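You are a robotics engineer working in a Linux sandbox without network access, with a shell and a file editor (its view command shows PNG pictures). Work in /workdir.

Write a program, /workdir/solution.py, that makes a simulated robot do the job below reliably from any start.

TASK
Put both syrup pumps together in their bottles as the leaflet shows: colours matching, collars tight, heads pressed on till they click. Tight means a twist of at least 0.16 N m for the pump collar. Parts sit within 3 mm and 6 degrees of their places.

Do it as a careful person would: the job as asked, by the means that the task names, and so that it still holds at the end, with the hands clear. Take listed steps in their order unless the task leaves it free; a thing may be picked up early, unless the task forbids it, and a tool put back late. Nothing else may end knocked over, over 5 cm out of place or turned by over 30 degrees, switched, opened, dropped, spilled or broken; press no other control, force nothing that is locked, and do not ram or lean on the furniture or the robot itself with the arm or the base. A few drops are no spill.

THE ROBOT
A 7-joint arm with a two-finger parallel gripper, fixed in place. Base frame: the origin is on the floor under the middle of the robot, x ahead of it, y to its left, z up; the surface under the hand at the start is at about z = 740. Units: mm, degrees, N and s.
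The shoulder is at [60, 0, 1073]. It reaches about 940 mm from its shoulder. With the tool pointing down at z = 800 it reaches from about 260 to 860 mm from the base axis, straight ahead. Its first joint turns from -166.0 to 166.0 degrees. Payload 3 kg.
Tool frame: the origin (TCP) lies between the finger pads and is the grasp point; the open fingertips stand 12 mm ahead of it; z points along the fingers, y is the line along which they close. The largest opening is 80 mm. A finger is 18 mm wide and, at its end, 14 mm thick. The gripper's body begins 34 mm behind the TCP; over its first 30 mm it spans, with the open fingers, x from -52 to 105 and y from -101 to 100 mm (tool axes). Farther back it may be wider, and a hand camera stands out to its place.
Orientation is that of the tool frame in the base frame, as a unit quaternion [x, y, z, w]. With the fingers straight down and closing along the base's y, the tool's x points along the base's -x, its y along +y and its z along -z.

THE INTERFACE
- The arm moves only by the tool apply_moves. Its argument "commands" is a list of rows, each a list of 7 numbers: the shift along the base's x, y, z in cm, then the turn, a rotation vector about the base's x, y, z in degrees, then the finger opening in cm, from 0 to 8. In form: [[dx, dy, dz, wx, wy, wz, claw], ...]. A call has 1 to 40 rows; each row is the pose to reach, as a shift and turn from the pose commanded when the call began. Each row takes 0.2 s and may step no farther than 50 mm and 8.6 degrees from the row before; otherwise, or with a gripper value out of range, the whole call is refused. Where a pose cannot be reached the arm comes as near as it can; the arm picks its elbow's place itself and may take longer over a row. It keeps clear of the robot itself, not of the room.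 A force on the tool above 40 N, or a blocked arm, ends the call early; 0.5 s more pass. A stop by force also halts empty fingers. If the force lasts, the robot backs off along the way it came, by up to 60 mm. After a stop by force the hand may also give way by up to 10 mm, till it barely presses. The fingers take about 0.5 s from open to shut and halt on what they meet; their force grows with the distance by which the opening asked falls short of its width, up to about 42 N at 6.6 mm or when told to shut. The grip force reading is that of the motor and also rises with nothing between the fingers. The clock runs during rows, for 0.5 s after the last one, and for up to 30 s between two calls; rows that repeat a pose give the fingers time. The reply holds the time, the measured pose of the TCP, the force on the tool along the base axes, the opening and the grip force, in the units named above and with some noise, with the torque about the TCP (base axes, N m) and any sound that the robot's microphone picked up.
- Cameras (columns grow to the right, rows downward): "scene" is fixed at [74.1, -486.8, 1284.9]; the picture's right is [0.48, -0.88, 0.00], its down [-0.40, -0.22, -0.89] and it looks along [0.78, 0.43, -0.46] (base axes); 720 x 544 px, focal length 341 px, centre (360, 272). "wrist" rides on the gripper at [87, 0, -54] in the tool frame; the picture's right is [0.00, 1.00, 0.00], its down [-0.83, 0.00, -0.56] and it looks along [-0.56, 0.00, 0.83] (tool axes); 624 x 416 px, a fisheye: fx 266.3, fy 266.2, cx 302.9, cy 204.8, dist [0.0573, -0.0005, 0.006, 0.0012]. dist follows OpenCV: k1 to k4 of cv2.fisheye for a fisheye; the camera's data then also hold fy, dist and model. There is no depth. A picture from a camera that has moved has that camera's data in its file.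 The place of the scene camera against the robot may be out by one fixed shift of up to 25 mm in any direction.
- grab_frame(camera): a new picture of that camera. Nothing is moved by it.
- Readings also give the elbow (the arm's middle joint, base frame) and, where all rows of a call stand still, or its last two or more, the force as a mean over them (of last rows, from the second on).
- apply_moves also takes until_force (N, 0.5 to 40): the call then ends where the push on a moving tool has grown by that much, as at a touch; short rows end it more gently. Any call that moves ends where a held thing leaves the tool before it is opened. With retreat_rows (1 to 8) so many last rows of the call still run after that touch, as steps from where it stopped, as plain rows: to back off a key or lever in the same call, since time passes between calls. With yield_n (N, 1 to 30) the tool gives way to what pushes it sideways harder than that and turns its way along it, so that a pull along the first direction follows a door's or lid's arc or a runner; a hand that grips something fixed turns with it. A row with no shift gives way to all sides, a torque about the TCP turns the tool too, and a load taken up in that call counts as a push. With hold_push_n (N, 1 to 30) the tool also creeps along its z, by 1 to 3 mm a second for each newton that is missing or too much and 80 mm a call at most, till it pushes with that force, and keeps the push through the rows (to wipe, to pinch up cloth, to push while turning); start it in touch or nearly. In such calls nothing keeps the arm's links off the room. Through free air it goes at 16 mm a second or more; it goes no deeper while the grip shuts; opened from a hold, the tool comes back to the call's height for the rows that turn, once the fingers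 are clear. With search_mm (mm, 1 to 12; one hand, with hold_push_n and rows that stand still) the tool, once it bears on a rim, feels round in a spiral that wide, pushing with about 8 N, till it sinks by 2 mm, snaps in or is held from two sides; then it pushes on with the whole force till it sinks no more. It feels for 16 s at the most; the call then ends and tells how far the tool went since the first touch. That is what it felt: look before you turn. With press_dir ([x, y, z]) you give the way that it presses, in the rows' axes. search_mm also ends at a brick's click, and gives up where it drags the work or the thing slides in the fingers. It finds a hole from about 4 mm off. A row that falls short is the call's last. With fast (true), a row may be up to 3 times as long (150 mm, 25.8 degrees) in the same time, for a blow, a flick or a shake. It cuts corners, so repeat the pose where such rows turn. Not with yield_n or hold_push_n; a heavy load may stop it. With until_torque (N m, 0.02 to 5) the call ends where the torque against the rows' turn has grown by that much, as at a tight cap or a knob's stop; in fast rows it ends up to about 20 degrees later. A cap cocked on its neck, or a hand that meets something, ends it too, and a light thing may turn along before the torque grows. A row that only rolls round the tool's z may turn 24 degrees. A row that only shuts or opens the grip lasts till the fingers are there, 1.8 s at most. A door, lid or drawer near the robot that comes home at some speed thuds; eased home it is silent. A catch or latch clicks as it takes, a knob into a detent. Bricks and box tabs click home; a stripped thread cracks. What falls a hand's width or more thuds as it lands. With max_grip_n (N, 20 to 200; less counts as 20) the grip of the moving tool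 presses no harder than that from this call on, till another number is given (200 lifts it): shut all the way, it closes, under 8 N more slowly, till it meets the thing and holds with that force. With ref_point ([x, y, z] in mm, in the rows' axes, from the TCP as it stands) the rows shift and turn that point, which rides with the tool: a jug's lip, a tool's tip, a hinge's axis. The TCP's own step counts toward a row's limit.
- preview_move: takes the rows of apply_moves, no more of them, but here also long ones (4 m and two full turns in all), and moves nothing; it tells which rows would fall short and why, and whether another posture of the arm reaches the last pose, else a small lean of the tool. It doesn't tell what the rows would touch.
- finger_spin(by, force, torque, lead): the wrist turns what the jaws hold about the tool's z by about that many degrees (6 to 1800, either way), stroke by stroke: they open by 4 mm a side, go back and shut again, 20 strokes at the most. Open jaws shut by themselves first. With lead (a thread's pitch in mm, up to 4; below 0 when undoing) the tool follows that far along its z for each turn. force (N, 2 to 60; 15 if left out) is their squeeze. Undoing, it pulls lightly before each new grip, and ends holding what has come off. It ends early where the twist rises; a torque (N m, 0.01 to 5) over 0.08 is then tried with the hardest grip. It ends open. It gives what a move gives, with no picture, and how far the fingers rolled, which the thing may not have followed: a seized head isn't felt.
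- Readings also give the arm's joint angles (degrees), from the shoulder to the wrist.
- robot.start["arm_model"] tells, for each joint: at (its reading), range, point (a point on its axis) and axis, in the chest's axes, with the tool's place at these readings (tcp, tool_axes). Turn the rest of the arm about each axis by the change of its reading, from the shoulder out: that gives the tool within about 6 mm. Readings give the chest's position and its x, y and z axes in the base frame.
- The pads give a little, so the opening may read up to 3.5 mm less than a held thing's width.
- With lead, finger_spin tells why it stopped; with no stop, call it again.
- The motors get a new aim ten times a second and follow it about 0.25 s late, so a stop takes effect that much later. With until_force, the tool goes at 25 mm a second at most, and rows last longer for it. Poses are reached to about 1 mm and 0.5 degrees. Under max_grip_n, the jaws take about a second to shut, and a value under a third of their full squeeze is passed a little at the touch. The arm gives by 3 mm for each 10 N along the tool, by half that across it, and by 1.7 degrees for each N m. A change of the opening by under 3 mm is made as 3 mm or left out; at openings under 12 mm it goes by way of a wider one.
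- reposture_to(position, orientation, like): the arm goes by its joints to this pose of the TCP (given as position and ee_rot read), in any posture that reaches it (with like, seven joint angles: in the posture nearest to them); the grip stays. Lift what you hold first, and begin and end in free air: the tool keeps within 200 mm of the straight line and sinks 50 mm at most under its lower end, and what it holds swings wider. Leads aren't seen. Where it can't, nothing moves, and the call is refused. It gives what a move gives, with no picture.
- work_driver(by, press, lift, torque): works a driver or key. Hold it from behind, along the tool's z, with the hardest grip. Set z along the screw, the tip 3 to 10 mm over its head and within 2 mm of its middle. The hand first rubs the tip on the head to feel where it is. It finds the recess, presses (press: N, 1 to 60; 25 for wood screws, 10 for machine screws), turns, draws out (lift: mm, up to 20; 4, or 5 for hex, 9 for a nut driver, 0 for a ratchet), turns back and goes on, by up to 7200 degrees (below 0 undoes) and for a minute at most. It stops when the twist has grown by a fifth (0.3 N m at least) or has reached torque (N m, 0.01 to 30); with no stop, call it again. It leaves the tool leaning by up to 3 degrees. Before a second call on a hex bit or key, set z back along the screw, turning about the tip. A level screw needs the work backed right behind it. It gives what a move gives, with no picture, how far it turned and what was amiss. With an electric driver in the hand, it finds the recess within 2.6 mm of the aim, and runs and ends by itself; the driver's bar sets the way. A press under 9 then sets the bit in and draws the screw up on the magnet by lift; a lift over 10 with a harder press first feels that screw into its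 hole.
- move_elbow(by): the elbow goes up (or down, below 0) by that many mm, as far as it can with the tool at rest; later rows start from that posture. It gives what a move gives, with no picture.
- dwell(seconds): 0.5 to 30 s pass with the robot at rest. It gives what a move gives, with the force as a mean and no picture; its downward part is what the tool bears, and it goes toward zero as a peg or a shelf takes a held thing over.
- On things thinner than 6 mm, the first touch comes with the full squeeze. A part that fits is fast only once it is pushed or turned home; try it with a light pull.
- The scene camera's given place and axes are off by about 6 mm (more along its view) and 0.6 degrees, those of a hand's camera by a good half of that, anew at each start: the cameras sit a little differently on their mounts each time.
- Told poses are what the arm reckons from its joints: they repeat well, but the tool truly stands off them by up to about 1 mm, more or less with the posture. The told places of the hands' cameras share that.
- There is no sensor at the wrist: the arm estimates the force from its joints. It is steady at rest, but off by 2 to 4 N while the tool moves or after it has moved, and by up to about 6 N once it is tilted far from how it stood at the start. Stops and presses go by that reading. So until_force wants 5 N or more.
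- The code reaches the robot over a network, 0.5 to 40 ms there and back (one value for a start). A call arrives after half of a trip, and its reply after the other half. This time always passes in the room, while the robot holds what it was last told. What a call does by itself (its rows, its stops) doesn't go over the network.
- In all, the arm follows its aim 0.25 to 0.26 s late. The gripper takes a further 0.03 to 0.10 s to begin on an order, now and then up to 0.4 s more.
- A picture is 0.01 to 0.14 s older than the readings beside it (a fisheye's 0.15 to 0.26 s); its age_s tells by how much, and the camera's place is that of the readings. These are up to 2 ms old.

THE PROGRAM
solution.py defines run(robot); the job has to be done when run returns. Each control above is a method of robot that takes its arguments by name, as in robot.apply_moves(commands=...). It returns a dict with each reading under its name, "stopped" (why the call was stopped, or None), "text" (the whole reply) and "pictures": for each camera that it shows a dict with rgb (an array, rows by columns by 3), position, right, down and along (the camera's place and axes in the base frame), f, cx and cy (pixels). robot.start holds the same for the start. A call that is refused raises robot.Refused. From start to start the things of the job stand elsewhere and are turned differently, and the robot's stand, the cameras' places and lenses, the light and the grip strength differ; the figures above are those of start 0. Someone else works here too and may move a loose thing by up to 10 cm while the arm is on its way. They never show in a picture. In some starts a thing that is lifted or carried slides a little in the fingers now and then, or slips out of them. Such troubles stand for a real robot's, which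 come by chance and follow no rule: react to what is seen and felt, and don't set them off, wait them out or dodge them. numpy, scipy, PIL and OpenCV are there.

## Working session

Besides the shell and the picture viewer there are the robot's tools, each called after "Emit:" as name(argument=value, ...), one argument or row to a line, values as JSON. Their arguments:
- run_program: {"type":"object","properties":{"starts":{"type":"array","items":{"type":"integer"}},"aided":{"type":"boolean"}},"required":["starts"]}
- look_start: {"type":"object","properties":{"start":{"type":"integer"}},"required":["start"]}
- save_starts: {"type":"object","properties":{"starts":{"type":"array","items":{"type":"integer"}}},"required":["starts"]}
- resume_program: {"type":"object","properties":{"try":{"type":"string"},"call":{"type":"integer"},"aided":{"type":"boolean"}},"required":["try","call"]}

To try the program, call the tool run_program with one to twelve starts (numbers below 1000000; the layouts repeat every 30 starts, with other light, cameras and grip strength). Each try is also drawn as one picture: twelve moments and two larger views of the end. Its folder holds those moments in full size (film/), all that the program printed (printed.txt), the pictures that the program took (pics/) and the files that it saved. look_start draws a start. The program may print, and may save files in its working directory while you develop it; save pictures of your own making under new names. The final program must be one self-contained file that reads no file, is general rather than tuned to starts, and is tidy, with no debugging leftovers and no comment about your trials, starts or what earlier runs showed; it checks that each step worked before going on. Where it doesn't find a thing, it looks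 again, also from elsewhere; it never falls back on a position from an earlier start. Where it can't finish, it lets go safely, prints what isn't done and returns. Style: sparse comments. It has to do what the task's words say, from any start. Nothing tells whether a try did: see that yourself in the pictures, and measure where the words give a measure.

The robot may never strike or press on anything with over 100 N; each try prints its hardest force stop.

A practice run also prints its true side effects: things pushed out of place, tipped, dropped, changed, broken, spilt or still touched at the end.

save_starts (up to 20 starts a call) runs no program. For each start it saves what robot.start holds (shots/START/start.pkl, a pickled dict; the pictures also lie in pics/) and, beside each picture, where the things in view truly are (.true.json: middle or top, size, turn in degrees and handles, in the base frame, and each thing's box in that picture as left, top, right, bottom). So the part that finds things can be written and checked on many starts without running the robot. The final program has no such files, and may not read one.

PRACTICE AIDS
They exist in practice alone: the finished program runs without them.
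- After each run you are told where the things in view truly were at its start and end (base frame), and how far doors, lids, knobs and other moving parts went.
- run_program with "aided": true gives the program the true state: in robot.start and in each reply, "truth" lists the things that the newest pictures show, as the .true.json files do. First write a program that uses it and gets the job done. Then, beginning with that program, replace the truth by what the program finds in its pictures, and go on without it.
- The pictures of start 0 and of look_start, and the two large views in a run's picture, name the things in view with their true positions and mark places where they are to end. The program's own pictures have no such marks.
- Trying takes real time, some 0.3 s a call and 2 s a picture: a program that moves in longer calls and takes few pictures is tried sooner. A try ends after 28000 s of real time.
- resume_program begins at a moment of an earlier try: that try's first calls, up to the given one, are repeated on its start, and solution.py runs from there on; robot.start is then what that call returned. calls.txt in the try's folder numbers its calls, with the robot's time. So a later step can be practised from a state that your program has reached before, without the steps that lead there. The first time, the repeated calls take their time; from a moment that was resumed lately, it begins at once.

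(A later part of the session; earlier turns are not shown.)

```bash
cd /workdir; cat dev/f_job.py
```

```text
# ---------------------------------------------------------------- job

STEPS = list(itertools.product(("barrel", "spring", "plunger", "collar", "head"), ("red", "green")))
TWIST = 0.25
SURE, LIKELY = 1.4, 1.22
WANTED = [("head", "red"), ("head", "green"), ("collar", None), ("barrel", None), ("plunger", "red"),
          ("plunger", "green"), ("spring", None)]


class Scout:
    """Looks about and keeps the room up to date."""

    def __init__(self, arm):
        self.arm, self.room, self.shoulder = arm, arm.room, arm.kin.shoulder * [1, 1, 0]
        self.mount, self.gains = np.zeros(6), np.ones(3)
        self.calibrated = self.untouched = False

    def look(self):
        arm = self.arm
        time.sleep(0.15)
        reply = arm.robot.grab_frame(camera="wrist")
        view = View(reply["pictures"]["wrist"], arm.pos, arm.rot, arm.width, self.mount, self.gains)
        log_view(view, reply)
        return view

    def look_from(self, pos, rot, cost):
        """A list with the picture from the best of some tool poses, empty if none of them can be reached."""
        arm = self.arm
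        cost = cost + posture_cost(self.room, pos, rot, arm.q)
        for i in np.argsort(cost)[:min(120, np.isfinite(cost).sum())]:
            pose = pos[i][None], rot[i][None], max(arm.width, arm.opening)
            if self.room.hand_gap(*pose, held=arm.held) > 15 and self.room.height(*pose, arm.held) > 35:
                try:
                    arm.travel(pos[i], rot[i])
                except Unreachable:
                    continue
                return [self.look()]
        return []

    def look_down(self, radius, azimuth):
        """A picture from high over the table."""
        pull, sink = grid([0, 40, 80], [0, 30])
        rot = np.tile(about_z(azimuth) @ about_y(15) @ DOWN, (len(pull), 1, 1))
        eye = self.shoulder + (radius + np.sign(400 - radius) * pull)[:, None] * level(azimuth)
        eye[:, 2] = 1225 - radius / 10 - sink
        return self.look_from(eye - rot @ CAMERA, rot, (pull + sink) / 20)

    def look_round(self, centre, heights):
        """Pictures to all sides from over a place."""
        out, views = (np.array([*centre[:2], 0]) - self.shoulder), []
        swings = np.array([-95.0, -10, 75, 160])
        for swing, height in zip(swings if self.arm.q[6] > -35 else swings[::-1], heights):
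            pull, rise = grid([0, 50, 100, 160, 230], [0, 40, 80, 130])
            pos = self.shoulder + out - pull[:, None] * unit(out) + (height + rise)[:, None] * UP
            rot = np.tile(about_z(heading(out) + swing) @ DOWN, (len(pos), 1, 1))
            views += self.look_from(pos, rot, (pull + rise) / 30)
        return views

    def look_at(self, part, earlier=()):
        """A close picture of a part, from another side than the earlier ones."""
        azimuth, dip, aside, distance = grid(np.arange(0, 360, 20.0), (45.0, 55, 65, 75), (0, -12), (140, 180))
        sight = level(azimuth) * np.cos(np.radians(dip))[:, None] - np.sin(np.radians(dip))[:, None] * UP
        eyes = part.middle - (distance + 25 * (part.kind == "barrel"))[:, None] * sight
        rot = about_z(azimuth) @ about_y(dip + aside - 56) @ DOWN
        cost = 6 * hidden_share(part, eyes, self.room.besides(part)) + np.abs(dip - 50) / 15 + (distance - aside) / 30
        for view in earlier:
            cost += 3 * np.cos(np.radians(azimuth - heading(part.middle - view.eye))) ** 2
        return self.look_from(eyes - rot @ CAMERA, rot, cost)

    def look_over(self, radius, azimuths):
        side = 1 if self.arm.q[0] > np.mean(azimuths) else -1
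        return [view for azimuth in sorted(azimuths)[::-side] for view in self.look_down(radius, azimuth)]

    def overview(self):
        """Finds the stand, the tray, the board and the leaflet."""
        room, views, bottles = self.room, [], None
        for radius, azimuths in ((250, (-35, 0, 35)), (480, (-60, -20, 20, 60))):
            views += self.look_over(radius, azimuths)
            if not self.calibrated and views:
                pixels = np.concatenate([view.rgb[view.clear()] for view in views]) + 5.0
                self.gains[:] = np.median(pixels[:, 1:2] / pixels, 0)
            bottles = views and find_stand(views, self.shoulder + [450, 0, 0], 750)
            if bottles:
                break
        else:
            raise Lost("the bottles are not to be seen")
        centre = stand_pose(bottles)[0]
        for offsets in ((-30, 0, 30), (-55, -15, 15, 55)):
            steep = self.look_over(540, heading(centre - self.shoulder[:2]) + np.array(offsets))
            views += steep
            bottles = (steep and find_stand(steep, centre, 200)) or bottles
            if not self.calibrated:
                bottles = calibrate(views, bottles)
            tray, board = find_slab(views, "blue", TRAY, centre), find_slab(views, "wood", BOARD, centre)
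            board = board and fit_board(nearest_views(views, board.at(0, 0, BOARD), 3), board)
            leaflet = board and find_leaflet(views, board, centre)
            if tray and leaflet:
                room.tray, room.leaflet = tray, leaflet
                room.set_board(board)
                room.set_stand(bottles)
                room.set_stand(fit_stand(steep, fit_stand(views, room.stand, 8), 4))
                return views
        raise Lost("the tray, the board or the leaflet is not to be seen")

    def survey(self):
        room, first = self.room, not self.calibrated
        room.loose = []
        for _ in range(2):
            views = self.overview()
            near = self.look_round(room.plate.centre, top_of(room.stand) + np.array([54, 94, 54, 94]))
            both = near + nearest_views(views, room.bottles[0].pos, 3)
            stand = calibrate(both, room.bottles) if first else fit_stand(near, fit_stand(both, room.stand, 7), 3)
            log("mount", self.mount * 10, support(stand, near))
            if len(near) > 2 and support(stand, near)[0] > (0.5 if first else 0.35):
                break
        else:
            raise Lost("the bottles do not show clearly")
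        room.set_stand(stand)
        self.calibrated = self.untouched = True
        for view in views:
            view.maps.clear()
        views = views[-3:] + near + self.look_round(room.board.centre, [900] * 4)
        room.set_board(fit_board(views[-4:], room.board, (0,)) or room.board)
        self.take_stock(views)
        log_room(self)

    def follow_stand(self, views, unsure):
        """Keeps up with the stand, which may have slid under a push or a twist."""
        before = [t for t in self.room.stand if t is not unsure]
        after = fit_stand(views, fit_stand(views, before, 9, [unsure]), 3, [unsure])
        share, shift = support(after, views, [unsure])[0], max(norm(a.pos - b.pos) for a, b in zip(after, before))
        log("  follow", after[0].pos - before[0].pos, after[1].pos - before[1].pos, "%.2f" % share)
        if share < 0.33:
            raise Moved("the bottles are no longer where they were")
        if shift > 1.5:
            self.room.set_stand(after)

    def check_board(self, view):
        """The board is light, and a part that was taken off it may have nudged it."""
        near = [holder for holder in self.room.holders if norm(holder.middle - view.pos) < 200]
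        share, shown = support(near, [view], self.room.besides(*near))
        if shown * len(near) > 0.7 and share < 0.4 and not self.untouched:
            raise Moved("the board is no longer where it was")

    def missing(self, kind, colour):
        return (1 if colour else 2) - sum(t.kind == kind and t.colour == colour for t in self.room.things)

    def expected(self, kind, colour):
        slab = self.room.tray if kind in SQUAT else self.room.board
        return self.room.last_seen.get((kind, colour), slab.centre)

    def take_stock(self, views, wanted=WANTED, centre=None, half=320):
        """Looks in the pictures for the parts that are missing."""
        for kind, colour in wanted:
            middle, tried = self.expected(kind, colour) if centre is None else centre, []
            while self.missing(kind, colour) > 0:
                if not self.find(Hunt(self.room, views, kind, colour), middle, half, tried):
                    break

    def find(self, hunt, centre, half, tried):
        """Notes one more part if it can; what is doubtful gets a closer look."""
        doubtful = []
        for place in hunt.places(centre, half)[:6]:
            if all(norm(p - place) > 20 for p in tried):
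                mark, part = hunt.judge(place)
                if mark > SURE and (part.kind not in SQUAT or part.axis[2] > 0.99):
                    return self.note(mark, part)
                if mark > 0.6:
                    doubtful.append((mark, place, part))
        for _, place, part in sorted(doubtful, key=lambda f: -f[0]):
            if len(tried) < 3 and all(norm(p - place) > 20 for p in tried):
                tried.append(place)
                if self.note(*self.study(part, hunt.views)):
                    return True
        return False

    def note(self, mark, part):
        if mark > LIKELY:
            log("found", part, part.middle, part.axis * 10, "%.2f" % mark, truth_of(part))
            self.room.loose.append(part)
        return mark > LIKELY

    def study(self, part, earlier=()):
        """A mark for the part and its pose, from two close pictures and the nearest earlier ones."""
        self.room.loose.append(part)
        try:
            views = self.look_at(part)
            views += self.look_at(part, views)
        finally:
            self.room.loose.remove(part)
        views += nearest_views(earlier, part.middle, 2)
        return Hunt(self.room, views, part.kind, part.colour).judge(part.at(SPOTS[part.kind][1]), part)

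    def parts(self, kind, colour):
        """The loose parts of a kind; one that is missing is looked for near and far."""
        room = self.room
        around = [self.expected(kind, colour), None, room.board.centre, room.tray.centre, room.plate.centre]
        around += [room.board.at(x, y, 0.0) for x in (-160, 160) for y in (-160, 160)]
        for centre in around:
            if centre is None:
                self.survey()
            if centre is None and self.missing(kind, colour) > 0:
                views = self.look_over(480, heading(room.plate.centre - self.shoulder) + np.array([-55, -20, 20, 55]))
                self.take_stock(views, [(kind, colour)], half=700)
            elif self.missing(kind, colour) > 0:
                self.take_stock(self.look_round(centre, [910] * 4), [(kind, colour)], centre)
            found = [t for t in room.loose if t.kind == kind and t.colour == colour]
            if found:
                return found
        raise Lost(f"the {Thing(kind, UP, None, colour)} is not to be found")


class Job:
    def __init__(self, robot):
        self.room = Room(robot.start)
        self.robot, self.arm = robot, Arm(robot, self.room)
        self.scout = Scout(self.arm)
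        self.source, self.fast, self.done = None, False, set()

    def choose(self, kind, colour):
        """The best grasp on a part for this bottle; what lies badly or in the way is first laid elsewhere."""
        for _ in range(6):
            parts = self.scout.parts(kind, colour if kind in ("plunger", "head") else None)
            grasp, end = next_move(self.room, parts, self.room.stacks[colour][0], self.arm.q)
            if end is None:
                return grasp
            log("  MOVE", grasp.part, grasp.part.axis * 10, grasp.pos, grasp.width, grasp.span, "cost", grasp.cost, end.pos)
            self.take(grasp)
            self.lift()
            self.lay_down(end)
        raise Lost(f"the {kind} cannot be laid ready")

    def take(self, grasp):
        """Closes the fingers on a part, after a last look at it."""
        arm, room, part = self.arm, self.room, grasp.part
        arm.opening = grasp.opening
        arm.travel(grasp.pos - RUN_IN * grasp.rot[:, 2], grasp.rot, RUN_IN * grasp.rot[:, 2])
        view, others = self.scout.look(), room.besides(part)
        self.scout.check_board(view)
        spin = 4 * (part.kind == "head" or abs(part.axis[2]) < 0.7)
        seen = adjust(part, [view], (2.5, 2.5, 0.3), (0.3, 0.3, spin), others, reaches=(5, 3, 2, 1.5, 1))
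        share, shown = support([seen], [view], others)
        log("  before grasp", seen.middle - part.middle, turn_of(seen.rot @ part.rot.T), "%.2f %.2f" % (share, shown), truth_of(seen))
        if shown > 0.25 and share < 0.3:
            room.forget(part)
            raise Moved(f"the {part} is no longer where it was")
        if norm(seen.middle - part.middle) > 4:
            room.forget(part)
            if share > 0.55:
                room.loose.append(seen)
            raise Trouble(f"the {part} has shifted")
        swing, height = about_z(turn_of(seen.rot @ part.rot.T)[2]), (grasp.pos - part.pos) @ part.axis
        pos, rot = grasp.pos + (seen.at(height) - part.at(height)) * [1, 1, 0], swing @ grasp.rot
        room.forget(part)
        self.scout.untouched = False
        arm.line(pos - 32 * rot[:, 2], rot)
        if arm.line(pos, rot, step=3, until_force=9) and norm(arm.pos - pos) > 2.5:
            room.failed.append(grasp)
            raise Moved(f"the fingers met something beside the {part}")
        held = gripped(seen, arm.pos, arm.rot)
        arm.fingers(0)
        log("  held", held.pos, held.axis * 10, arm.width)
        if not grasp.width - 2 < arm.width + 1.2 < grasp.span + 2:
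            room.failed.append(grasp)
            raise Trouble(f"the fingers missed the {part}")
        arm.held, arm.grip = held, arm.width
        self.source = Grasp(held.carried(pos, rot), pos, rot, grasp.opening)

    def lift(self):
        """Takes the part up and, from far out, in over the middle of the table."""
        arm = self.arm
        if arm.shift(70 * UP, step=25):
            arm.rows([arm.aim] * 2)
            raise Trouble(f"the {arm.held} did not come up freely")
        pos, rot = arm.aim
        out = (pos - arm.kin.shoulder) * [1, 1, 0]
        pos = pos - unit(out) * (norm(out) - 670)
        q, spare = arm.kin.solve(pos[None], rot[None])
        if norm(out) > 700 and spare[0] > 3 and self.room.gap(q, arm.width, arm.held)[0] > 20:
            with contextlib.suppress(Unreachable):
                arm.travel(pos, rot)

    def let_go(self, opening):
        arm = self.arm
        if arm.reply["stopped"] and arm.force[2] > 4:
            arm.shift(0.6 * UP)
        arm.held = None
        arm.fingers(opening)
        arm.withdraw()

    def lay_down(self, end):
        """Puts the part in the fingers on the table and looks how it has come to rest."""
        arm = self.arm
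        arm.travel(end.pos + 45 * UP, end.rot, -45 * UP)
        arm.line(end.pos + 14 * UP, step=5, until_force=8)
        arm.line(end.pos, step=2, until_force=7)
        self.let_go(end.opening)
        self.room.forget(end.part)
        self.scout.note(*self.scout.study(end.part))

    def see_held(self, view, doubt):
        """Measures how the part sits in the fingers; it may have slid."""
        part = self.arm.held.carried(view.pos, view.rot)
        spring, spin = part.kind == "spring", 0.3 + 4 * (part.kind == "head")
        across = unit(np.cross(view.rot[:, 1], part.axis))
        axes = np.column_stack([across, np.cross(part.axis, across), part.axis])

        def measure(guess, slack):
            seen = adjust(guess, [view], (slack, slack / 5, slack), (slack / 2, slack, spin), axes=axes, pivot=view.pos,
                          reaches=(5, 3, 2, 1.5, 1))
            share = support([seen], [view])[0] + (coils(view, seen) / 2 if spring else 0)
            return share - (angle_between(seen.axis, part.axis) + norm(seen.middle - part.middle)) / 100, seen

        share, seen = measure(part, 1.0)
        log("  in hand", (seen.pos - part.pos) @ view.rot, turn_of(seen.rot @ part.rot.T) @ axes, "%.2f" % share, truth_of(seen), 'nominal', truth_of(part))
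        log_held(part)
        if doubt or (not spring and (share < 0.7 or norm(seen.middle - part.middle) > 1.5)):
            share += 0.05
            for roll in (0, -7, 7, -14, 14):
                for x, z, lean in itertools.product((0, -6, 6), (0, 6, 12, -6), (0, -10, 10)):
                    guess = part.carried(view.rot @ [x, 0, z], turn(axes @ [roll, lean, 0]), view.pos)
                    share, seen = max((share, seen), measure(guess, 4.0), key=lambda f: f[0])
                if share > 0.55:
                    break
            log("  SLID?", (seen.pos - part.pos) @ view.rot, turn_of(seen.rot @ part.rot.T) @ axes, "%.2f" % share, truth_of(seen))
            if share < 0.33 and not spring:
                raise Trouble(f"it does not show how the {part} sits in the fingers")
        self.arm.held = in_tool(seen, view.pos, view.rot)
        return seen

    def see_stack(self, view, colour, held):
        """Measures where the bottle stands, close up."""
        room, stack = self.room, self.room.stacks[colour]
        shown = [t for t in stack if t.kind in ("bottle", "barrel", "collar")]
        others = [t for t in room.besides(*shown) if t.kind != "spring"] + [held]
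        seen = fit([view], lambda x: [t.moved(t.pos + [*x, 0]) for t in shown], (1.5, 1.5), others, (4, 2.5, 1.5, 1))
        share, visible = support(seen, [view], others)
        log("  stack", seen[0].pos - stack[0].pos, "%.2f %.2f" % (share, visible))
        if visible > 0.15 and share < 0.3:
            raise Moved("the bottles are no longer where they were")
        return seen[0].pos if visible > 0.15 else stack[0].pos

    def tool_for(self, spot, height, bottle):
        """The tool pose that holds the part upright over a spot, a head with its spout the right way."""
        held, rot = self.arm.held, self.arm.aim[1]
        rot = turn(np.degrees(np.cross(rot @ held.axis, UP))) @ rot
        if held.kind == "head":
            rot = about_z(heading(bottle.rot[:, 0]) - heading(rot @ held.rot[:, 0])) @ rot
        return np.array([*spot[:2], height]) - rot @ held.pos, rot

    def held_height(self):
        return (self.arm.pos + self.arm.rot @ self.arm.held.pos)[2]

    def lower(self, spot, bottle):
        """Lowers the part into its place by feel; tells whether it went in."""
        arm, (home, catch, _, low) = self.arm, PLACES[self.arm.held.kind]
        heights = np.arange(home - (7.0 if arm.held.kind == "plunger" else 1.0), low)
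        pos, rot = self.tool_for(spot, 0, bottle)
        gaps = self.room.hand_gap(pos + np.outer(heights, UP), np.tile(rot, (len(heights), 1, 1)), wide_open(arm.held))
        deepest = min(low - 2, heights[gaps < 2.5].max(initial=heights[0] - 1) + 1)
        arm.line(pos + self.held_height() * UP, rot)
        for height, step in ((925 if arm.held.kind == "barrel" else catch + 5, 5), (deepest, 2)):
            if height < self.held_height() and arm.line(pos + height * UP, rot, step=step, until_force=7):
                break
        log("  lowered to", self.held_height(), arm.force, arm.width)
        # a head cannot feel for its stem, which gives way
        if self.held_height() >= low and arm.held.kind != "head":
            self.feel(low)
        return self.held_height() < low

    def feel(self, low):
        """Works a part off the rim that it has caught on: by a small stir, or else by a wider search."""
        arm, (pos, rot), push = self.arm, self.arm.aim, dict(hold_push_n=8, press_dir=[0, 0, -1])
        arm.rows([(pos + 1.2 * way, rot) for way in level(np.arange(0, 361, 45.0))] + [(pos, rot)] * 2, **push)
        log("  SEARCH stir", self.held_height(), arm.pos - pos, arm.reply["stopped"])
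        if self.held_height() >= low:
            arm.rows([arm.aim] * 5, search_mm=5, **push)
            log("  SEARCH", self.held_height(), arm.pos - pos, arm.reply["stopped"])

    def insert(self, colour):
        """Brings the part in the fingers to where it may be let go, screwed or pressed."""
        arm, bottle, (home, _, high, _) = self.arm, self.room.stacks[colour][0], PLACES[self.arm.held.kind]
        rots, costs = placings(self.room, arm.held, bottle, arm.q)
        if not np.isfinite(costs.min()):
            raise Trouble(f"the {arm.held} cannot be brought over the bottle")
        rot = rots[costs.argmin()]
        arm.travel(np.array([*bottle.pos[:2], high]) - rot @ arm.held.pos, rot, (home - high) * UP)
        for attempt in range(3):
            view = self.scout.look()
            spot = self.see_stack(view, colour, self.see_held(view, attempt > 0))
            if self.held_height() < high - 4:
                arm.shift((high - self.held_height()) * UP)
            inside = self.lower(spot, bottle)
            hollow = arm.held.kind == "plunger" and self.held_height() < home - 5
            if inside and not hollow:
                return
            arm.shift((high - self.held_height()) * UP, step=10)
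            if hollow:
                self.done.remove((self.room.stacks[colour].pop().kind, colour))
                raise Trouble("there is no spring under the plunger")
        raise Moved(f"the {arm.held} does not go in")

    def spin(self, by, **options):
        arm = self.arm
        stopped = arm.read(self.robot.finger_spin(by=by, force=20, lead=3 * float(np.sign(by)), **options))
        arm.opening = arm.width
        log("  spin", stopped, arm.pos, arm.width, arm.reply["clock"])
        return "torque asked" in (stopped or "")

    def press(self):
        """Presses a head on till it clicks or will go no farther."""
        arm, home = self.arm, False
        for _ in range(10):
            arm.rows([(arm.aim[0] - 1.5 * k * UP, arm.aim[1]) for k in (1, 2, 2)], pressing=True)
            home = "snap" in arm.reply["text"] or "click" in arm.reply["text"] or arm.force[2] > 32
            if home or arm.reply["stopped"]:
                break
        log("  pressed", self.held_height(), arm.force, home)
        arm.rows([(arm.pos + 0.3 * UP, arm.aim[1])] * 2)
        return home

    def seat(self):
        """Screws or presses the part in the fingers if it needs that; tells whether it is fast."""
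        part = self.arm.held
        if part.kind == "collar":
            square = angle_between(self.arm.rot[:, 2], -UP) < 2.5 and norm(part.pos[:2]) < 2.5
            return square and any(self.spin(360, torque=TWIST) for _ in range(5))
        return part.kind != "head" or self.press()

    def bring(self, kind, colour):
        """Takes a part to its bottle and seats it."""
        arm, room = self.arm, self.room
        self.take(self.choose(kind, colour))
        bottle = room.stacks[colour][0]
        home = Thing(kind, [*bottle.pos[:2], PLACES[kind][0]], bottle.rot, arm.held.colour)
        self.fast = False
        self.lift()
        try:
            self.insert(colour)
            self.fast = self.seat()
        except Dropped:
            if norm((arm.pos - bottle.pos)[:2]) > 60:
                raise
        room.stacks[colour].append(home)
        self.let_go(wide_open(home))

    def inspect(self, views, colour):
        """Where the newest part sits on its bottle, if it is to be seen there; a spring has to be out of sight."""
        stack = self.room.stacks[colour]
        home, others = stack[-1], [t for t in self.room.besides(stack[-1]) if t.kind != "spring"]
        if home.kind == "spring":
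            log("  inspect spring", ["%.3f" % clutter(view, stack[1]) for view in views], truth_of(home))
            return home if np.mean([clutter(view, stack[1]) for view in views]) < 0.125 else None
        turns = {"plunger": (1, 1, 0), "head": (1, 1, 6)}.get(home.kind, (0.5, 0.5, 0))
        guesses = [home.moved(home.at(rise)) for rise in (0, 6, 12, 19, 26, 34, 42)]
        share, seen = likeliest(guesses, views, (0.7, 0.7, 3), turns, others, pivot=home.pos)
        if share < 0.5 and home.kind == "head":
            guesses = [home.carried(rise * UP, turn(tilt * level(a)), home.at(12))
                       for tilt, rise in ((18, 10), (36, 14)) for a in range(0, 360, 45)]
            aslant = likeliest(guesses, views, (4, 4, 4), (10, 10, 8), others)
            share, seen = max((share, seen), aslant, key=lambda f: f[0])
        log("  inspect", home, seen.pos - home.pos, turn_of(seen.rot @ home.rot.T), "%.2f" % share, truth_of(seen))
        return seen if share > 0.4 else None

    def confirm(self, kind, colour, leeway):
        """Looks whether the part sits right, and mends it if it does not."""
        scout, stack = self.scout, self.room.stacks[colour]
        views = scout.look_round(stack[0].pos, [top_of(stack) + 65] * (3 if self.fast else 4))
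        scout.follow_stand(views, stack[-1])
        stack, seen = self.room.stacks[colour], self.inspect(views, colour)
        home = stack.pop()
        if seen and kind == "spring" and not self.fast:
            scout.take_stock(views, [(kind, None)], home.pos)
            seen = seen if scout.missing(kind, None) else None
        if seen is None:
            self.room.forget(home)
            raise Trouble(f"the {home} is not on its bottle")
        if angle_between(seen.axis, UP) > 10:
            self.room.loose.append(seen)
            raise Trouble(f"the {home} lies aslant on its bottle")
        shift, swing = seen.pos - home.pos, turn_of(seen.rot @ home.rot.T)
        proud = shift[2] > (4 if kind == "plunger" else 2.2)
        askew = kind == "head" and max(abs(swing[2]) / 3, norm(swing[:2]) / 3, norm(shift[:2]) / 2.2) > leeway
        try:
            if proud or askew or (kind in SQUAT and not self.fast):
                log("  MEND")
                self.mend(seen, stack[0], self.fast and not proud)
            else:
                self.done.add((kind, colour))
        finally:
            stack.append(home)

    def mend(self, part, bottle, snapped):
        """Takes a part that does not sit right once more and seats it again."""
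        grasp = best_grasp(self.room, part, bottle, self.arm.q)
        if grasp is None:
            raise Lost(f"the {part} cannot be set right")
        self.room.loose.append(part)
        try:
            self.take(grasp)
            jammed, self.fast = self.fast, False
            if part.kind != "collar":
                self.lower(bottle.pos, bottle)
            elif jammed:
                self.spin(-500)
            self.fast = snapped or self.seat()
        finally:
            self.room.loose = [t for t in self.room.loose if norm(t.pos - part.pos) > 20]
            self.let_go(wide_open(part))

    def recover(self):
        """Frees the hand: a part that it still holds goes back to where it came from."""
        arm = self.arm
        with contextlib.suppress(Dropped):
            if arm.held is not None:
                self.lay_down(self.source)
                return
        arm.fingers(min(80, max(arm.width, arm.opening) + 8))
        if self.room.gap(arm.q[None], arm.opening)[0] < 15:
            arm.withdraw()

    def left(self):
        return [step for step in STEPS if step not in self.done]

    def work(self):
        self.arm.line([*self.arm.pos[:2], max(self.arm.pos[2], 1130)])
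        tries, surveyed, troubled = [], False, False
        while self.left():
            step = kind, colour = self.left()[0]
            log("##", *step, self.arm.reply["clock"], "call", CALLS[0])
            tries.append(step)
            if tries.count(step) > 9:
                raise Lost(f"the {kind} will not sit right")
            try:
                if troubled:
                    self.recover()
                if not surveyed:
                    self.scout.survey()
                surveyed, troubled = True, False
                if self.room.stacks[colour][-1].kind != kind:
                    self.bring(kind, colour)
                self.confirm(kind, colour, 1.0 if tries.count(step) < 5 else 1.4)
            except Lost:
                raise
            except Trouble as trouble:
                log("TROUBLE", trouble)
                surveyed, troubled = surveyed and not isinstance(trouble, Moved), True


def run(robot):
    job = Job(robot)
    try:
        job.work()
    except (Trouble, robot.Refused) as trouble:
        left = ", ".join(f"{kind} ({colour} bottle)" for kind, colour in job.left())
        print(f"Stopped because {trouble}. Not done: {left}.")
        with contextlib.suppress(Trouble, robot.Refused):
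            job.recover()
    with contextlib.suppress(Trouble, robot.Refused):
        job.arm.shift(50 * UP)
```

```bash
cd /workdir; cat dev/a_base.py dev/b_things.py dev/c_arm.py
```

```text
"""Assembles two syrup pumps: barrels, springs, plungers, collars, heads."""
import contextlib
import itertools
import time

import cv2
import numpy as np
from scipy import ndimage
from scipy.spatial import KDTree
from scipy.spatial.transform import Rotation

TABLE, BOARD, TRAY, NECK = 740.0, 749.0, 744.0, 866.0
UP = np.array([0.0, 0.0, 1.0])
DOWN = np.diag([-1.0, 1.0, -1.0])
CAMERA = np.array([86.6, 0.0, -53.6])


class Trouble(Exception):
    """A step did not work out."""


class Unreachable(Trouble):
    """The arm has no way there."""


class Moved(Trouble):
    """The large things are not where they were seen."""


class Dropped(Trouble):
    """A part has left the fingers."""


class Lost(Trouble):
    """Looking again has not helped."""


def norm(v):
    return np.linalg.norm(v, axis=-1)


def unit(v):
    return v / (norm(v)[..., None] + 1e-12)


def turn(vector):
    return Rotation.from_rotvec(vector, degrees=True).as_matrix()


def turn_of(matrix):
    return Rotation.from_matrix(matrix).as_rotvec(degrees=True)


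def turn_onto(a, b):
    return turn(angle_between(a, b) * unit(np.cross(a, b)))


def about_x(angle):
    return turn(np.multiply.outer(angle, [1.0, 0.0, 0.0]))


def about_y(angle):
    return turn(np.multiply.outer(angle, [0.0, 1.0, 0.0]))


def about_z(angle):
    return turn(np.multiply.outer(angle, UP))


def heading(v):
    return np.degrees(np.arctan2(v[..., 1], v[..., 0]))


def level(angle):
    a = np.radians(angle)
    return np.stack([np.cos(a), np.sin(a), 0 * a], -1)


def angle_between(a, b):
    return np.degrees(np.arccos(np.clip((unit(a) * unit(b)).sum(-1), -1, 1)))


def wrap(angle):
    return (angle + 180) % 360 - 180


def grid(*axes):
    return [a.ravel() for a in np.meshgrid(*axes, indexing="ij")]


# ---------------------------------------------------------------- things

class Shape:
    """A stack of cylinders (radius, bottom, top); sides and rims (radius, height) show as edges."""

    def __init__(self, sides, rims, fill=(), spout=None):
        self.sides, self.rims, self.spout = sides, rims, spout
        self.solid = np.array([*sides, *fill], float)
        self.radius, self.low, self.high = self.solid[:, 0].max(), self.solid[:, 1].min(), self.solid[:, 2].max()
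        step = 4 if self.radius < 25 else 9
        rings = [(r, h) for r, a, b in self.solid for h in np.linspace(a, b, int((b - a) / step) + 2)]
        rings += [(r, self.high) for r in np.arange(1, self.solid[self.solid[:, 2].argmax(), 0], step)]
        self.skin = np.vstack([r * level(np.linspace(0, 360, int(6.3 * r / step) + 2)[1:]) + h * UP for r, h in rings])
        if spout is not None:
            self.skin = np.vstack([self.skin] + [spout + d for d in SPOUT_RADIUS * np.vstack([np.eye(3), -np.eye(3)])])

    def blocks(self, eye, points, margin, beyond=1.0):
        """Which sight lines meet the shape; they end at the points, or that many times as far."""
        radius, low, high = self.solid.T
        (x, y, z), (dx, dy, dz) = (np.moveaxis(v[..., None], -2, 0) for v in (eye, points - eye + 1e-9))
        a, b = (low - margin - z) / dz, (high + margin - z) / dz
        first, last = np.maximum(np.minimum(a, b), 0), np.minimum(np.maximum(a, b), beyond)
        t = np.clip(-(x * dx + y * dy) / (dx * dx + dy * dy), first, last)
        hit = ((first < last) & (np.hypot(x + t * dx, y + t * dy) < radius + margin)).any(-1)
        if self.spout is not None:
            sight, beads = (points - eye)[..., None, :], self.spout - eye[..., None, :]
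            t = np.minimum((sight * beads).sum(-1) / (sight * sight).sum(-1), beyond)
            hit |= (norm(beads - t[..., None] * sight) < SPOUT_RADIUS + margin).any(-1)
        return hit

    def contour(self, eyes, step):
        """Per eye: edge points, their normals, which of them show, and which lie on the outline."""
        eyes = eyes[:, None]
        r, h, sign = np.array([(r, h, sign) for r, low, high in self.sides for sign in (-1, 1)
                               for h in np.linspace(low + 1, high - 1, int((high - low) / step) + 1)]).T
        cosine = r / np.maximum(norm(eyes[..., :2]), 1e-6)
        normals = [level(heading(eyes) + sign * np.degrees(np.arccos(np.minimum(cosine, 1))))]
        points = [r[:, None] * normals[0] + h[:, None] * UP]
        for r, h in self.rims:
            a = np.linspace(0, 360, int(6.3 * r / step) + 3)[1:]
            points.append(r * level(a) + h * UP + 0 * eyes)
            normals.append(unit(np.cross(level(a + 90), points[-1] - eyes)))
        for sign in (-1, 1) if self.spout is not None else ():
            normals.append(sign * unit(np.cross(np.gradient(self.spout, axis=0), self.spout - eyes)))
            points.append(self.spout + SPOUT_RADIUS * normals[-1])
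        points, normals = np.hstack(points), np.hstack(normals)
        ahead, behind = (self.blocks(eyes, points + side * normals, 0, 9) for side in (0.9, -0.9))
        shown = ~self.blocks(eyes, points, -0.25)
        shown[:, :cosine.shape[1]] &= cosine < 1
        return points, np.where(ahead[..., None], -normals, normals), shown, shown & (ahead != behind)


SPOUT_RADIUS = 3.8
SPOUT = np.array([(x, 0, np.interp(x, (34, 44), (17, 13))) for x in np.arange(19, 44.1, 2.5)])
SHAPES = {
    "barrel": Shape([(3.5, -108, -54), (11.8, -45, 0), (11.8, 3, 14)],
                    [(3.5, -108), (16, 0), (16, 3), (11.8, 14), (9.3, 14)], [(16, 0, 3), (7.5, -51, -45)]),
    "spring": Shape([(7.7, 0, 30)], [(7.7, 0), (7.7, 30)]),
    "plunger": Shape([(8.2, 0, 14), (5.5, 14, 49.5)], [(8.2, 0), (8.2, 14), (5.5, 49.5)]),
    "collar": Shape([(21.5, 0, 33)], [(21.5, 0), (18, 0), (21.5, 33), (6.2, 33)]),
    "head": Shape([(12.6, 0, 15.2), (16.6, 15.2, 24)], [(12.1, 0), (6, 0), (16.6, 15.2), (15.9, 24)], spout=SPOUT),
    "bottle": Shape([(44.3, -112, -48), (17, -21, 0)], [(17, 0), (13, 0)],
                    [(44.3, -122, -112), (40, -48, -36), (30, -36, -27)]),
    "tube": Shape([(15.5, 0, 75)], [(15.5, 0), (15.5, 75), (12, 75)]),
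    "cup": Shape([(11.5, 0, 12)], [(11.5, 0), (11.5, 12), (8.3, 12)]),
    "socket": Shape([(11.8, 0, 17)], [(11.8, 0), (11.8, 17), (8.7, 17)]),
}


class Thing:
    """A part with its pose; its z is its axis, and a head's spout points along its x."""

    def __init__(self, kind, pos, rot=None, colour=None):
        self.kind, self.colour, self.shape = kind, colour, SHAPES[kind]
        self.pos = np.array(pos, float)
        self.rot = np.eye(3) if rot is None else np.array(rot, float)

    def __str__(self):
        return f"{self.colour} {self.kind}" if self.colour else self.kind

    @property
    def axis(self):
        return self.rot[:, 2]

    @property
    def middle(self):
        return self.at((self.shape.low + self.shape.high) / 2)

    def at(self, height):
        return self.pos + np.multiply.outer(height, self.axis)

    def moved(self, pos=None, rot=None):
        return Thing(self.kind, self.pos if pos is None else pos, self.rot if rot is None else rot, self.colour)

    def carried(self, shift, rot, pivot=0.0):
        """The thing turned about a pivot and then shifted."""
        return self.moved(rot @ (self.pos - pivot) + pivot + shift, rot @ self.rot)

    def flipped(self):
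        return self.carried(0, turn(180 * self.rot[:, 0]), self.middle)

    def skin(self):
        return self.shape.skin @ self.rot.T + self.pos

    def blocks(self, eye, points, margin, beyond=1.0):
        return self.shape.blocks((eye - self.pos) @ self.rot, (points - self.pos) @ self.rot, margin, beyond)


class Slab:
    """A flat rectangle on the table."""

    def __init__(self, centre, yaw, size, top):
        self.centre, self.yaw, self.top = np.array([centre[0], centre[1], 0.0]), yaw, top
        self.half = np.array(size) / 2

    def outside(self, points):
        return (np.abs(((points - self.centre) @ about_z(self.yaw))[..., :2]) - self.half).max(-1)

    def at(self, x, y, z):
        return np.stack(np.broadcast_arrays(x, y, z), -1) @ about_z(self.yaw).T + self.centre

    def rim(self, step):
        corners = self.half * [(1, 1), (-1, 1), (-1, -1), (1, -1), (1, 1)]
        x, y = np.concatenate([np.linspace(a, b, int(norm(b - a) / step) + 1)
                               for a, b in zip(corners, corners[1:])]).T
        return self.at(x, y, self.top)


def holders(board):
    """The tubes and sockets that are fixed on the drying board."""
    return [Thing(kind, board.at(x, y, BOARD)) for kind, x in (("tube", 80), ("cup", -5), ("socket", -90))
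            for y in (-50, 50)]


def bottles_at(centre, yaw):
    """The two bottles of the stand; the yaw leads from the red to the green one."""
    return [Thing("bottle", np.array([*centre[:2], NECK]) + side * level(yaw), about_z(yaw - 90), colour)
            for side, colour in ((-62, "red"), (62, "green"))]


def top_of(things):
    return max(thing.at(thing.shape.high)[2] for thing in things)


def stand_pose(bottles):
    return (bottles[0].pos + bottles[1].pos)[:2] / 2, heading(bottles[1].pos - bottles[0].pos)


def leaflet_skin(slab):
    """Points on the easel; the slab's x points the way that the leaflet faces."""
    t, y = grid(np.linspace(0, 1, 28), np.linspace(-214, 214, 36))
    face = slab.at(100 - 158 * t, y, TABLE + 270 * t)
    x, y, z = grid(np.linspace(-100, 100, 12), [-214, -110, 0, 110, 214], np.linspace(0, 270, 16))
    under = z < (100 - x) * 270 / 158
    return np.concatenate([face, slab.at(x[under], y[under], TABLE + z[under])])


# ---------------------------------------------------------------- arm

RUN_IN = 40.0


class Kinematics:
    def __init__(self, start):
        model, axes = start["arm_model"], np.array(start["chest axes"])
        self.at, self.limits = np.array(model["at"]), np.array(model["range"])
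        self.points = start["chest position"] + np.array(model["point"]) @ axes
        self.axes = unit(np.array(model["axis"]) @ axes)
        self.tcp = start["chest position"] + np.array(model["tcp"]) @ axes
        self.rot = Rotation.from_matrix((np.array(model["tool_axes"]) @ axes).T).as_matrix()
        self.shoulder = self.points[0]

    def forward(self, q):
        """Tool positions and rotations, joint points and joint axes for rows of joint angles."""
        rot, shift = np.tile(np.eye(3), (len(q), 1, 1)), np.zeros((len(q), 3))
        points, axes = [], []
        for point, axis, angle in zip(self.points, self.axes, (q - self.at).T):
            points.append(rot @ point + shift)
            axes.append(rot @ axis)
            rot = rot @ turn(angle[:, None] * axis)
            shift = points[-1] - rot @ point
        return rot @ self.tcp + shift, rot @ self.rot, np.stack(points, 1), np.stack(axes, 1)

    def toward(self, q, pos, rot):
        """How far the tool misses some poses, the Jacobians and their inverses."""
        p, r, points, axes = self.forward(q)
        miss = np.hstack([(pos - p) / 300, np.radians(turn_of(rot @ r.transpose(0, 2, 1)))])
        jac = np.concatenate([np.cross(axes, p[:, None] - points) / 300, axes], 2)
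        return miss, jac, jac @ np.linalg.inv(jac.transpose(0, 2, 1) @ jac + 2e-4 * np.eye(6))

    def spare(self, q):
        return np.minimum(q - self.limits[:, 0], self.limits[:, 1] - q).min(1)

    def solve(self, pos, rot, roll=None):
        """Elbow-up joint angles, and the degrees that they have to spare (below 0: out of reach)."""
        q = np.tile([0.0, 20, 0, 100, 0, 60, 0], (len(pos), 1))
        q[:, 0] = heading(pos - 150 * rot[:, :, 2] - self.shoulder)
        low, high = self.limits.T.copy()
        low[3], low[6], high[6] = 30, -1e3, 1e3
        q[:, 6] = turn_of(self.forward(q)[1].transpose(0, 2, 1) @ rot)[:, 2]
        for step in range(28):
            miss, jac, inverse = self.toward(q, pos, rot)
            wish = np.zeros_like(q)
            if step < 20:
                wish[:, 2] = -0.5 * q[:, 2]
                wish = np.radians(wish + np.maximum(low + 15 - q, 0) - np.maximum(q - high + 15, 0))
            miss_left = miss - (wish[:, None] @ jac)[:, 0]
            change = np.degrees((inverse @ miss_left[..., None])[..., 0] + wish)
            q = np.clip(q + change / np.maximum(1, np.abs(change).max(1, keepdims=True) / 20), low, high)
        roll = self.limits[6].mean() if roll is None else roll
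        q[:, 6] = roll + wrap(q[:, 6] - roll)
        return q, np.where(norm(miss) < 0.002, np.minimum(self.spare(q), q[:, 3] - 30), -1.0)

    def drift(self, q, pos, rot):
        """The postures that the arm takes by itself along a row of poses."""
        postures = [q]
        for p, r in zip(pos, rot):
            miss, _, inverse = self.toward(postures[-1][None], p, r)
            postures.append(postures[-1] + np.degrees(inverse[0] @ miss[0]))
        return np.array(postures[1:])


def hand_boxes(opening, camera=True, fingers=True):
    """Centres and half sizes of boxes round the hand in the tool frame, with room to spare."""
    w = opening / 2
    boxes = [(-20.5, 20.5, -104, 104, -80, -32), (-33, 33, -106, 106, -130, -72)]
    if camera:
        boxes += [(-55, -20, -22, 22, -95, -42), (72, 116, -19, 19, -90, -43), (25, 90, -12, 12, -104, -62)]
    if fingers:
        for a, b, z0, z1, x in ((w, w + 15, -9, 12.5, 10), (w + 8, w + 22, -17, -7, 11), (w + 3, w + 29, -34, -16, 12)):
            boxes += [(-x, x, a, b, z0, z1), (-x, x, -b, -a, z0, z1)]
    boxes = np.array(boxes, float).reshape(-1, 3, 2)
    return boxes.mean(2), (boxes[..., 1] - boxes[..., 0]) / 2


def box_gap(cloud, pos, rot, centres, halves, far):
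    """Per tool pose, the distance of boxes that ride on the tool from a cloud of points."""
    low, high = (centres - halves).min(0) - far, (centres + halves).max(0) + far
    reach = norm(np.maximum(-low, high))
    cloud = cloud[((cloud > pos.min(0) - reach) & (cloud < pos.max(0) + reach)).all(1)]
    cloud = np.vstack([cloud, [0, 0, 0]]).astype(np.float32)[None]
    centres, halves = (v.T[..., None].astype(np.float32) for v in (centres, halves))
    gap = np.full(len(pos), far)
    for i, (p, r) in enumerate(zip(pos, rot)):
        near = cv2.transform(cloud, np.column_stack([r.T, -p @ r]))
        x, y, z = np.abs(near[cv2.inRange(near, low, high) > 0].T.copy()[:, None] - centres) - halves
        gap[i] = np.maximum(np.maximum(x, y), z).min(initial=far)
    return gap


class Room:
    """What stands on the table, for keeping clear of it."""

    def __init__(self, start):
        self.kin, self.lens = Kinematics(start), np.array(start["pictures"]["scene"]["position"])
        self.board = self.tray = self.plate = self.leaflet = None
        self.stacks, self.holders, self.loose, self.last_seen, self.failed = {}, [], [], {}, []

    @property
    def slabs(self):
        return [slab for slab in (self.plate, self.tray, self.board) if slab is not None]

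    @property
    def things(self):
        return [t for stack in self.stacks.values() for t in stack] + self.holders + self.loose

    @property
    def bottles(self):
        return [stack[0] for stack in self.stacks.values()]

    @property
    def stand(self):
        """The bottles, followed by what shows on them."""
        return self.bottles + [t for stack in self.stacks.values() for t in stack[1:] if t.kind != "spring"]

    def set_stand(self, things):
        """Puts the bottles in new places; what is fitted in them goes along."""
        for new in things[:2]:
            old, *fitted = self.stacks.get(new.colour, [new])
            fitted = [t.carried(new.pos - old.pos, new.rot @ old.rot.T, old.pos) for t in fitted]
            self.stacks[new.colour] = [new, *fitted]
        self.plate = Slab(*stand_pose(things), (240, 120), TRAY)

    def set_board(self, board):
        self.board, self.holders = board, holders(board)

    def forget(self, part):
        self.loose = [t for t in self.loose if t is not part]
        self.last_seen[part.kind, part.colour] = part.middle

    @contextlib.contextmanager
    def without(self, part):
        self.loose.remove(part)
        try:
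            yield
        finally:
            self.loose.append(part)

    def besides(self, *things):
        return [t for t in self.things if t not in things]

    def floor(self, points, margin=0.0):
        z = np.full(points.shape[:-1], TABLE)
        for slab in self.slabs:
            z = np.where(slab.outside(points) < margin, slab.top, z)
        return z

    def points(self, skip=()):
        parts = [t.skin() for t in self.besides(*skip)] + [self.lens + 25 * np.vstack([np.eye(3), -np.eye(3)])]
        if self.leaflet is not None:
            parts += [leaflet_skin(self.leaflet), self.tray.rim(4) + 9 * UP, self.board.rim(4)]
        return np.concatenate(parts)

    def height(self, pos, rot, opening, held=None):
        """Per pose, how high the hand and its load are over the table."""
        centres, halves = hand_boxes(opening)
        corners = (centres[:, None] + halves[:, None] * list(itertools.product((-1, 1), repeat=3))).reshape(-1, 3)
        if held is not None:
            corners = np.vstack([corners, held.skin()[::7]])
        corners = corners @ rot.transpose(0, 2, 1) + pos[:, None]
        return (corners[..., 2] - self.floor(corners, 1.0)).min(1)

    def hand_gap(self, pos, rot, opening, skip=(), held=None, far=30.0):
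        """Per pose, the distance of the hand and its load from all things."""
        centres, halves = hand_boxes(opening)
        if held is not None:
            radius, height = np.array([(r, h) for r, a, b in held.shape.solid
                                       for h in np.linspace(a, b, int((b - a) / 12) + 2)]).T
            centres = np.vstack([centres, held.at(height)])
            halves = np.vstack([halves, np.outer(radius + 28 * (held.kind == "head"), np.ones(3))])
        return box_gap(self.points(skip), pos, rot, centres, halves, far)

    def arm_gap(self, q):
        """Per posture, the distance of wrist and forearm from all things and the table."""
        pos, rot, joints, axes = self.kin.forward(q)
        wrist, elbow, z = joints[:, 5], joints[:, 3], rot[:, :, 2]
        back = axes[:, 4] * np.sign(((elbow - wrist) * axes[:, 4]).sum(1, keepdims=True))
        balls = [(pos - 140 * z, 56), (pos - 200 * z, 56), (pos - 245 * z, 52), (pos + rot @ [-45, -45, -140], 40)]
        balls += [(wrist + t * back, 60) for t in (0, 190, 250, 310)]
        for side in (-1, 1):
            balls += [(wrist + 75 * side * axes[:, 5] + t * back, r) for t, r in ((0, 58), (70, 50), (130, 50))]
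            aside = side * axes[:, 3]
            balls += [(elbow + 52 * aside, 62), ((elbow + wrist + 310 * back) / 2 + 30 * aside, 60)]
        cloud = self.points()
        cloud = np.vstack([cloud[cloud[:, 2] > 790][::2], cloud[np.abs(cloud[:, 2] - 778) < 12][::7]])
        gaps = []
        for centre, radius in balls:
            squares = (centre ** 2).sum(1)[:, None] + (cloud ** 2).sum(1) - 2 * centre @ cloud.T
            gaps.append(np.minimum(np.sqrt(np.abs(squares.min(1))), centre[:, 2] - 764) - radius)
        return np.min(gaps, 0)

    def gap(self, q, opening, held=None):
        pos, rot = self.kin.forward(q)[:2]
        return np.min([self.hand_gap(pos, rot, opening, held=held), self.height(pos, rot, opening, held),
                       self.arm_gap(q)], 0)

    def route(self, start, goal, opening, held=None):
        """Joint angles along a free way between two postures."""
        ends = np.array([start, goal])
        pos, rot = self.kin.forward(ends)[:2]
        end_gap = self.gap(ends, opening, held)
        stops = [[start], [goal]]
        for side in (0, 1):
            inward = unit((self.kin.shoulder - pos[side]) * [1, 1, 0])
            rise, pull = grid([25, 60, 130, 220, 320], [0, 40, 100])
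            q, spare = self.kin.solve(pos[side] + rise[:, None] * UP + pull[:, None] * inward,
                                      np.tile(rot[side], (len(rise), 1, 1)), ends[side, 6])
            for h in np.unique(rise):
                stops[side] += list(q[(rise == h) & (spare > 2)][:1])
        best = (-np.inf, None)
        for i, j in sorted(itertools.product(range(len(stops[0])), range(len(stops[1]))), key=sum):
            knots = stops[0][:i + 1] + stops[1][j::-1]
            path = np.vstack([np.linspace(a, b, int((np.abs(b - a) / [2, 2, 3, 2, 5, 4, 6]).max()) + 2)[1:]
                              for a, b in zip(knots, knots[1:])])
            away = norm(self.kin.forward(path)[0][:, None] - pos)
            gap = self.gap(path, opening, held)
            slack = (gap - np.minimum(24, (end_gap + 0.15 * away).min(1))).min()
            if slack > -3:
                return path
            if (gap > np.minimum(8, (end_gap + 0.05 * away).min(1)) - 3).all() and slack > best[0] + 1:
                best = (slack, path)
        if best[1] is None:
            raise Unreachable("no free way for the arm")
        return best[1]


class Arm:
    def __init__(self, robot, room):
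        self.robot, self.room, self.kin = robot, room, room.kin
        self.held = self.grip = None
        self.read(robot.start)
        self.opening = min(80.0, self.width)

    def read(self, reply):
        self.reply = reply
        self.pos = np.array(reply["position"], float)
        self.rot = Rotation.from_quat(reply["ee_rot"]).as_matrix()
        self.aim = self.pos, self.rot
        self.q = np.array(reply["joint angles"], float)
        self.force = np.array(reply.get("mean force", reply["contact_force"]), float)
        self.width = reply["width"]
        if self.held is not None and self.width < min(self.grip - 3, 5):
            part, self.held = self.held.carried(self.pos, self.rot), None
            log("DROP", reply["stopped"], self.pos, self.width)
            self.room.last_seen[part.kind, part.colour] = part.middle
            raise Dropped(f"the {part} slipped out")
        return reply["stopped"]

    def rows(self, poses, pressing=False, **options):
        """Runs one row for each pose; tells why they were stopped, if they were."""
        p0, r0 = self.aim
        commands = [[*map(float, (p - p0) / 10), *map(float, turn_of(r @ r0.T)), self.opening / 10] for p, r in poses]
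        stopped = self.read(self.robot.apply_moves(commands=commands, **options))
        p, r = poses[-1]
        if not stopped and (pressing or norm(self.pos - p) < 2):
            # the commanded pose is not told, so its estimate is drawn toward the measured one
            trust = 0 if pressing else 0.25
            self.aim = p + trust * (self.pos - p), turn(trust * turn_of(self.rot @ r.T)) @ r
        log("  rows", len(poses), options or "", self.pos, "off", self.pos - p, "F", self.force, "w", self.width, "t", self.reply["clock"], "AG", self.room.arm_gap(self.q[None])[0] if self.room.leaflet else 0, (stopped or "")[:90], self.reply.get("heard", ""))
        return stopped

    def follow(self, poses, step=45.0, **options):
        """Moves through the poses and rests at the last."""
        fine, (p0, r0) = [], self.aim
        for p1, r1 in poses:
            swing = turn_of(r1 @ r0.T)
            n = int(max(norm(p1 - p0) / step, norm(swing) / 8) * 4) + 1
            fine += [(p0 + (p1 - p0) * k / n, turn(swing * k / n) @ r0) for k in range(1, n + 1)]
            p0, r0 = p1, r1
        batch = []
        for pose, after in zip(fine, fine[1:] + [None]):
            p0, r0 = batch[-1] if batch else self.aim
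            if after and norm(after[0] - p0) < step and norm(turn_of(after[1] @ r0.T)) < 8:
                continue
            batch.append(pose)
            if after is None or len(batch) >= 38 or norm(turn_of(pose[1] @ self.aim[1].T)) > 165:
                stopped = self.rows(batch if after else batch + [pose], **options)
                if stopped or norm(self.pos - pose[0]) > 12:
                    return stopped or "fell short"
                batch = []
        return None

    def line(self, pos, rot=None, **options):
        return self.follow([(np.array(pos, float), self.aim[1] if rot is None else rot)], **options)

    def shift(self, by, **options):
        return self.line(self.aim[0] + by, **options)

    def withdraw(self):
        """Draws the open hand back along its fingers, or straight up if the arm has no room for that."""
        pos, rot = self.aim
        back = pos - RUN_IN * rot[:, 2]
        q = self.kin.drift(self.q, np.linspace(pos, back, 6), [rot] * 6)
        gaps = self.room.arm_gap(q)
        free = self.kin.spare(q).min() > 2 and q[:, 3].min() > 32 and gaps.min() > min(30, gaps[0] - 3)
        self.line(back if free else pos + RUN_IN * UP, step=20)

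    def travel(self, pos, rot, onward=0.0):
        """Goes to a pose by a free way, ready for a shift onward; a straying elbow is set right in free air."""
        room, kin = self.room, self.kin
        goal, spare = kin.solve(pos[None], rot[None])
        if spare[0] < 0:
            raise Unreachable("a place is out of reach")
        here, spare = kin.solve(self.pos[None], self.rot[None], self.q[6])
        width = self.opening if self.held is None else self.width
        path = room.route(here[0] if spare[0] > 0 else self.q, goal[0], width, self.held)
        further = np.linspace(pos, pos + onward, 6), [rot] * 6
        while len(path):
            ps, rs = kin.forward(path)[:2]
            ps[-1], rs[-1] = pos, rot
            real, cut = kin.drift(self.q, ps, rs), len(path)
            astray = self.astray(real, path)
            astray[-1] |= self.astray(kin.drift(real[-1], *further), kin.drift(path[-1], *further)).any()
            if astray.any():
                free = np.flatnonzero((room.gap(path, width, self.held) > 20) & (np.abs(path[:, 1]) > 8))
                turns = [*free[free <= astray.argmax()][::-1], *free[free > astray.argmax()]]
                safe = (i for i in turns if room.gap(np.linspace(real[i], path[i], 7), width, self.held).min() > 15)
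                cut = next(safe, cut)
            stopped = self.follow(list(zip(ps, rs))[:cut + 1], step=45 if self.held is None else 24)
            if stopped:
                self.rows([self.aim] * 2)
                raise Moved(f"the arm was held up ({stopped})")
            log("  travel planned", path[min(cut, len(path) - 1)].round(), "got", self.q.round(), "gap", room.arm_gap(self.q[None]))
            if cut < len(path):
                self.set_posture(path[cut])
            path = path[cut + 1:]
        if norm(self.pos - pos) > 1.5:
            self.line(pos, rot)
        if norm(self.pos - pos) > 5 or norm(turn_of(rot @ self.rot.T)) > 3:
            raise Trouble("the arm fell short")

    def astray(self, real, planned):
        """Which postures are worse than the planned ones."""
        gap = self.room.arm_gap(real)
        near = (gap < np.minimum(self.room.arm_gap(planned), 45) - 7) | (self.kin.spare(real) < 2)
        return near | (np.abs(real - planned)[:, 2] > np.where(gap < 90, 15, 30))

    def set_posture(self, q):
        pos, rot = self.aim
        with contextlib.suppress(self.robot.Refused):
            self.read(self.robot.reposture_to(position=pos.tolist(), like=q.tolist(),
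                                              orientation=Rotation.from_matrix(rot).as_quat().tolist()))
        log("  posture", self.q.round(), self.pos - pos, self.reply["clock"], self.reply["stopped"])

    def fingers(self, opening, **options):
        self.opening = float(opening)
        return self.rows([self.aim] * 2, **options)
```

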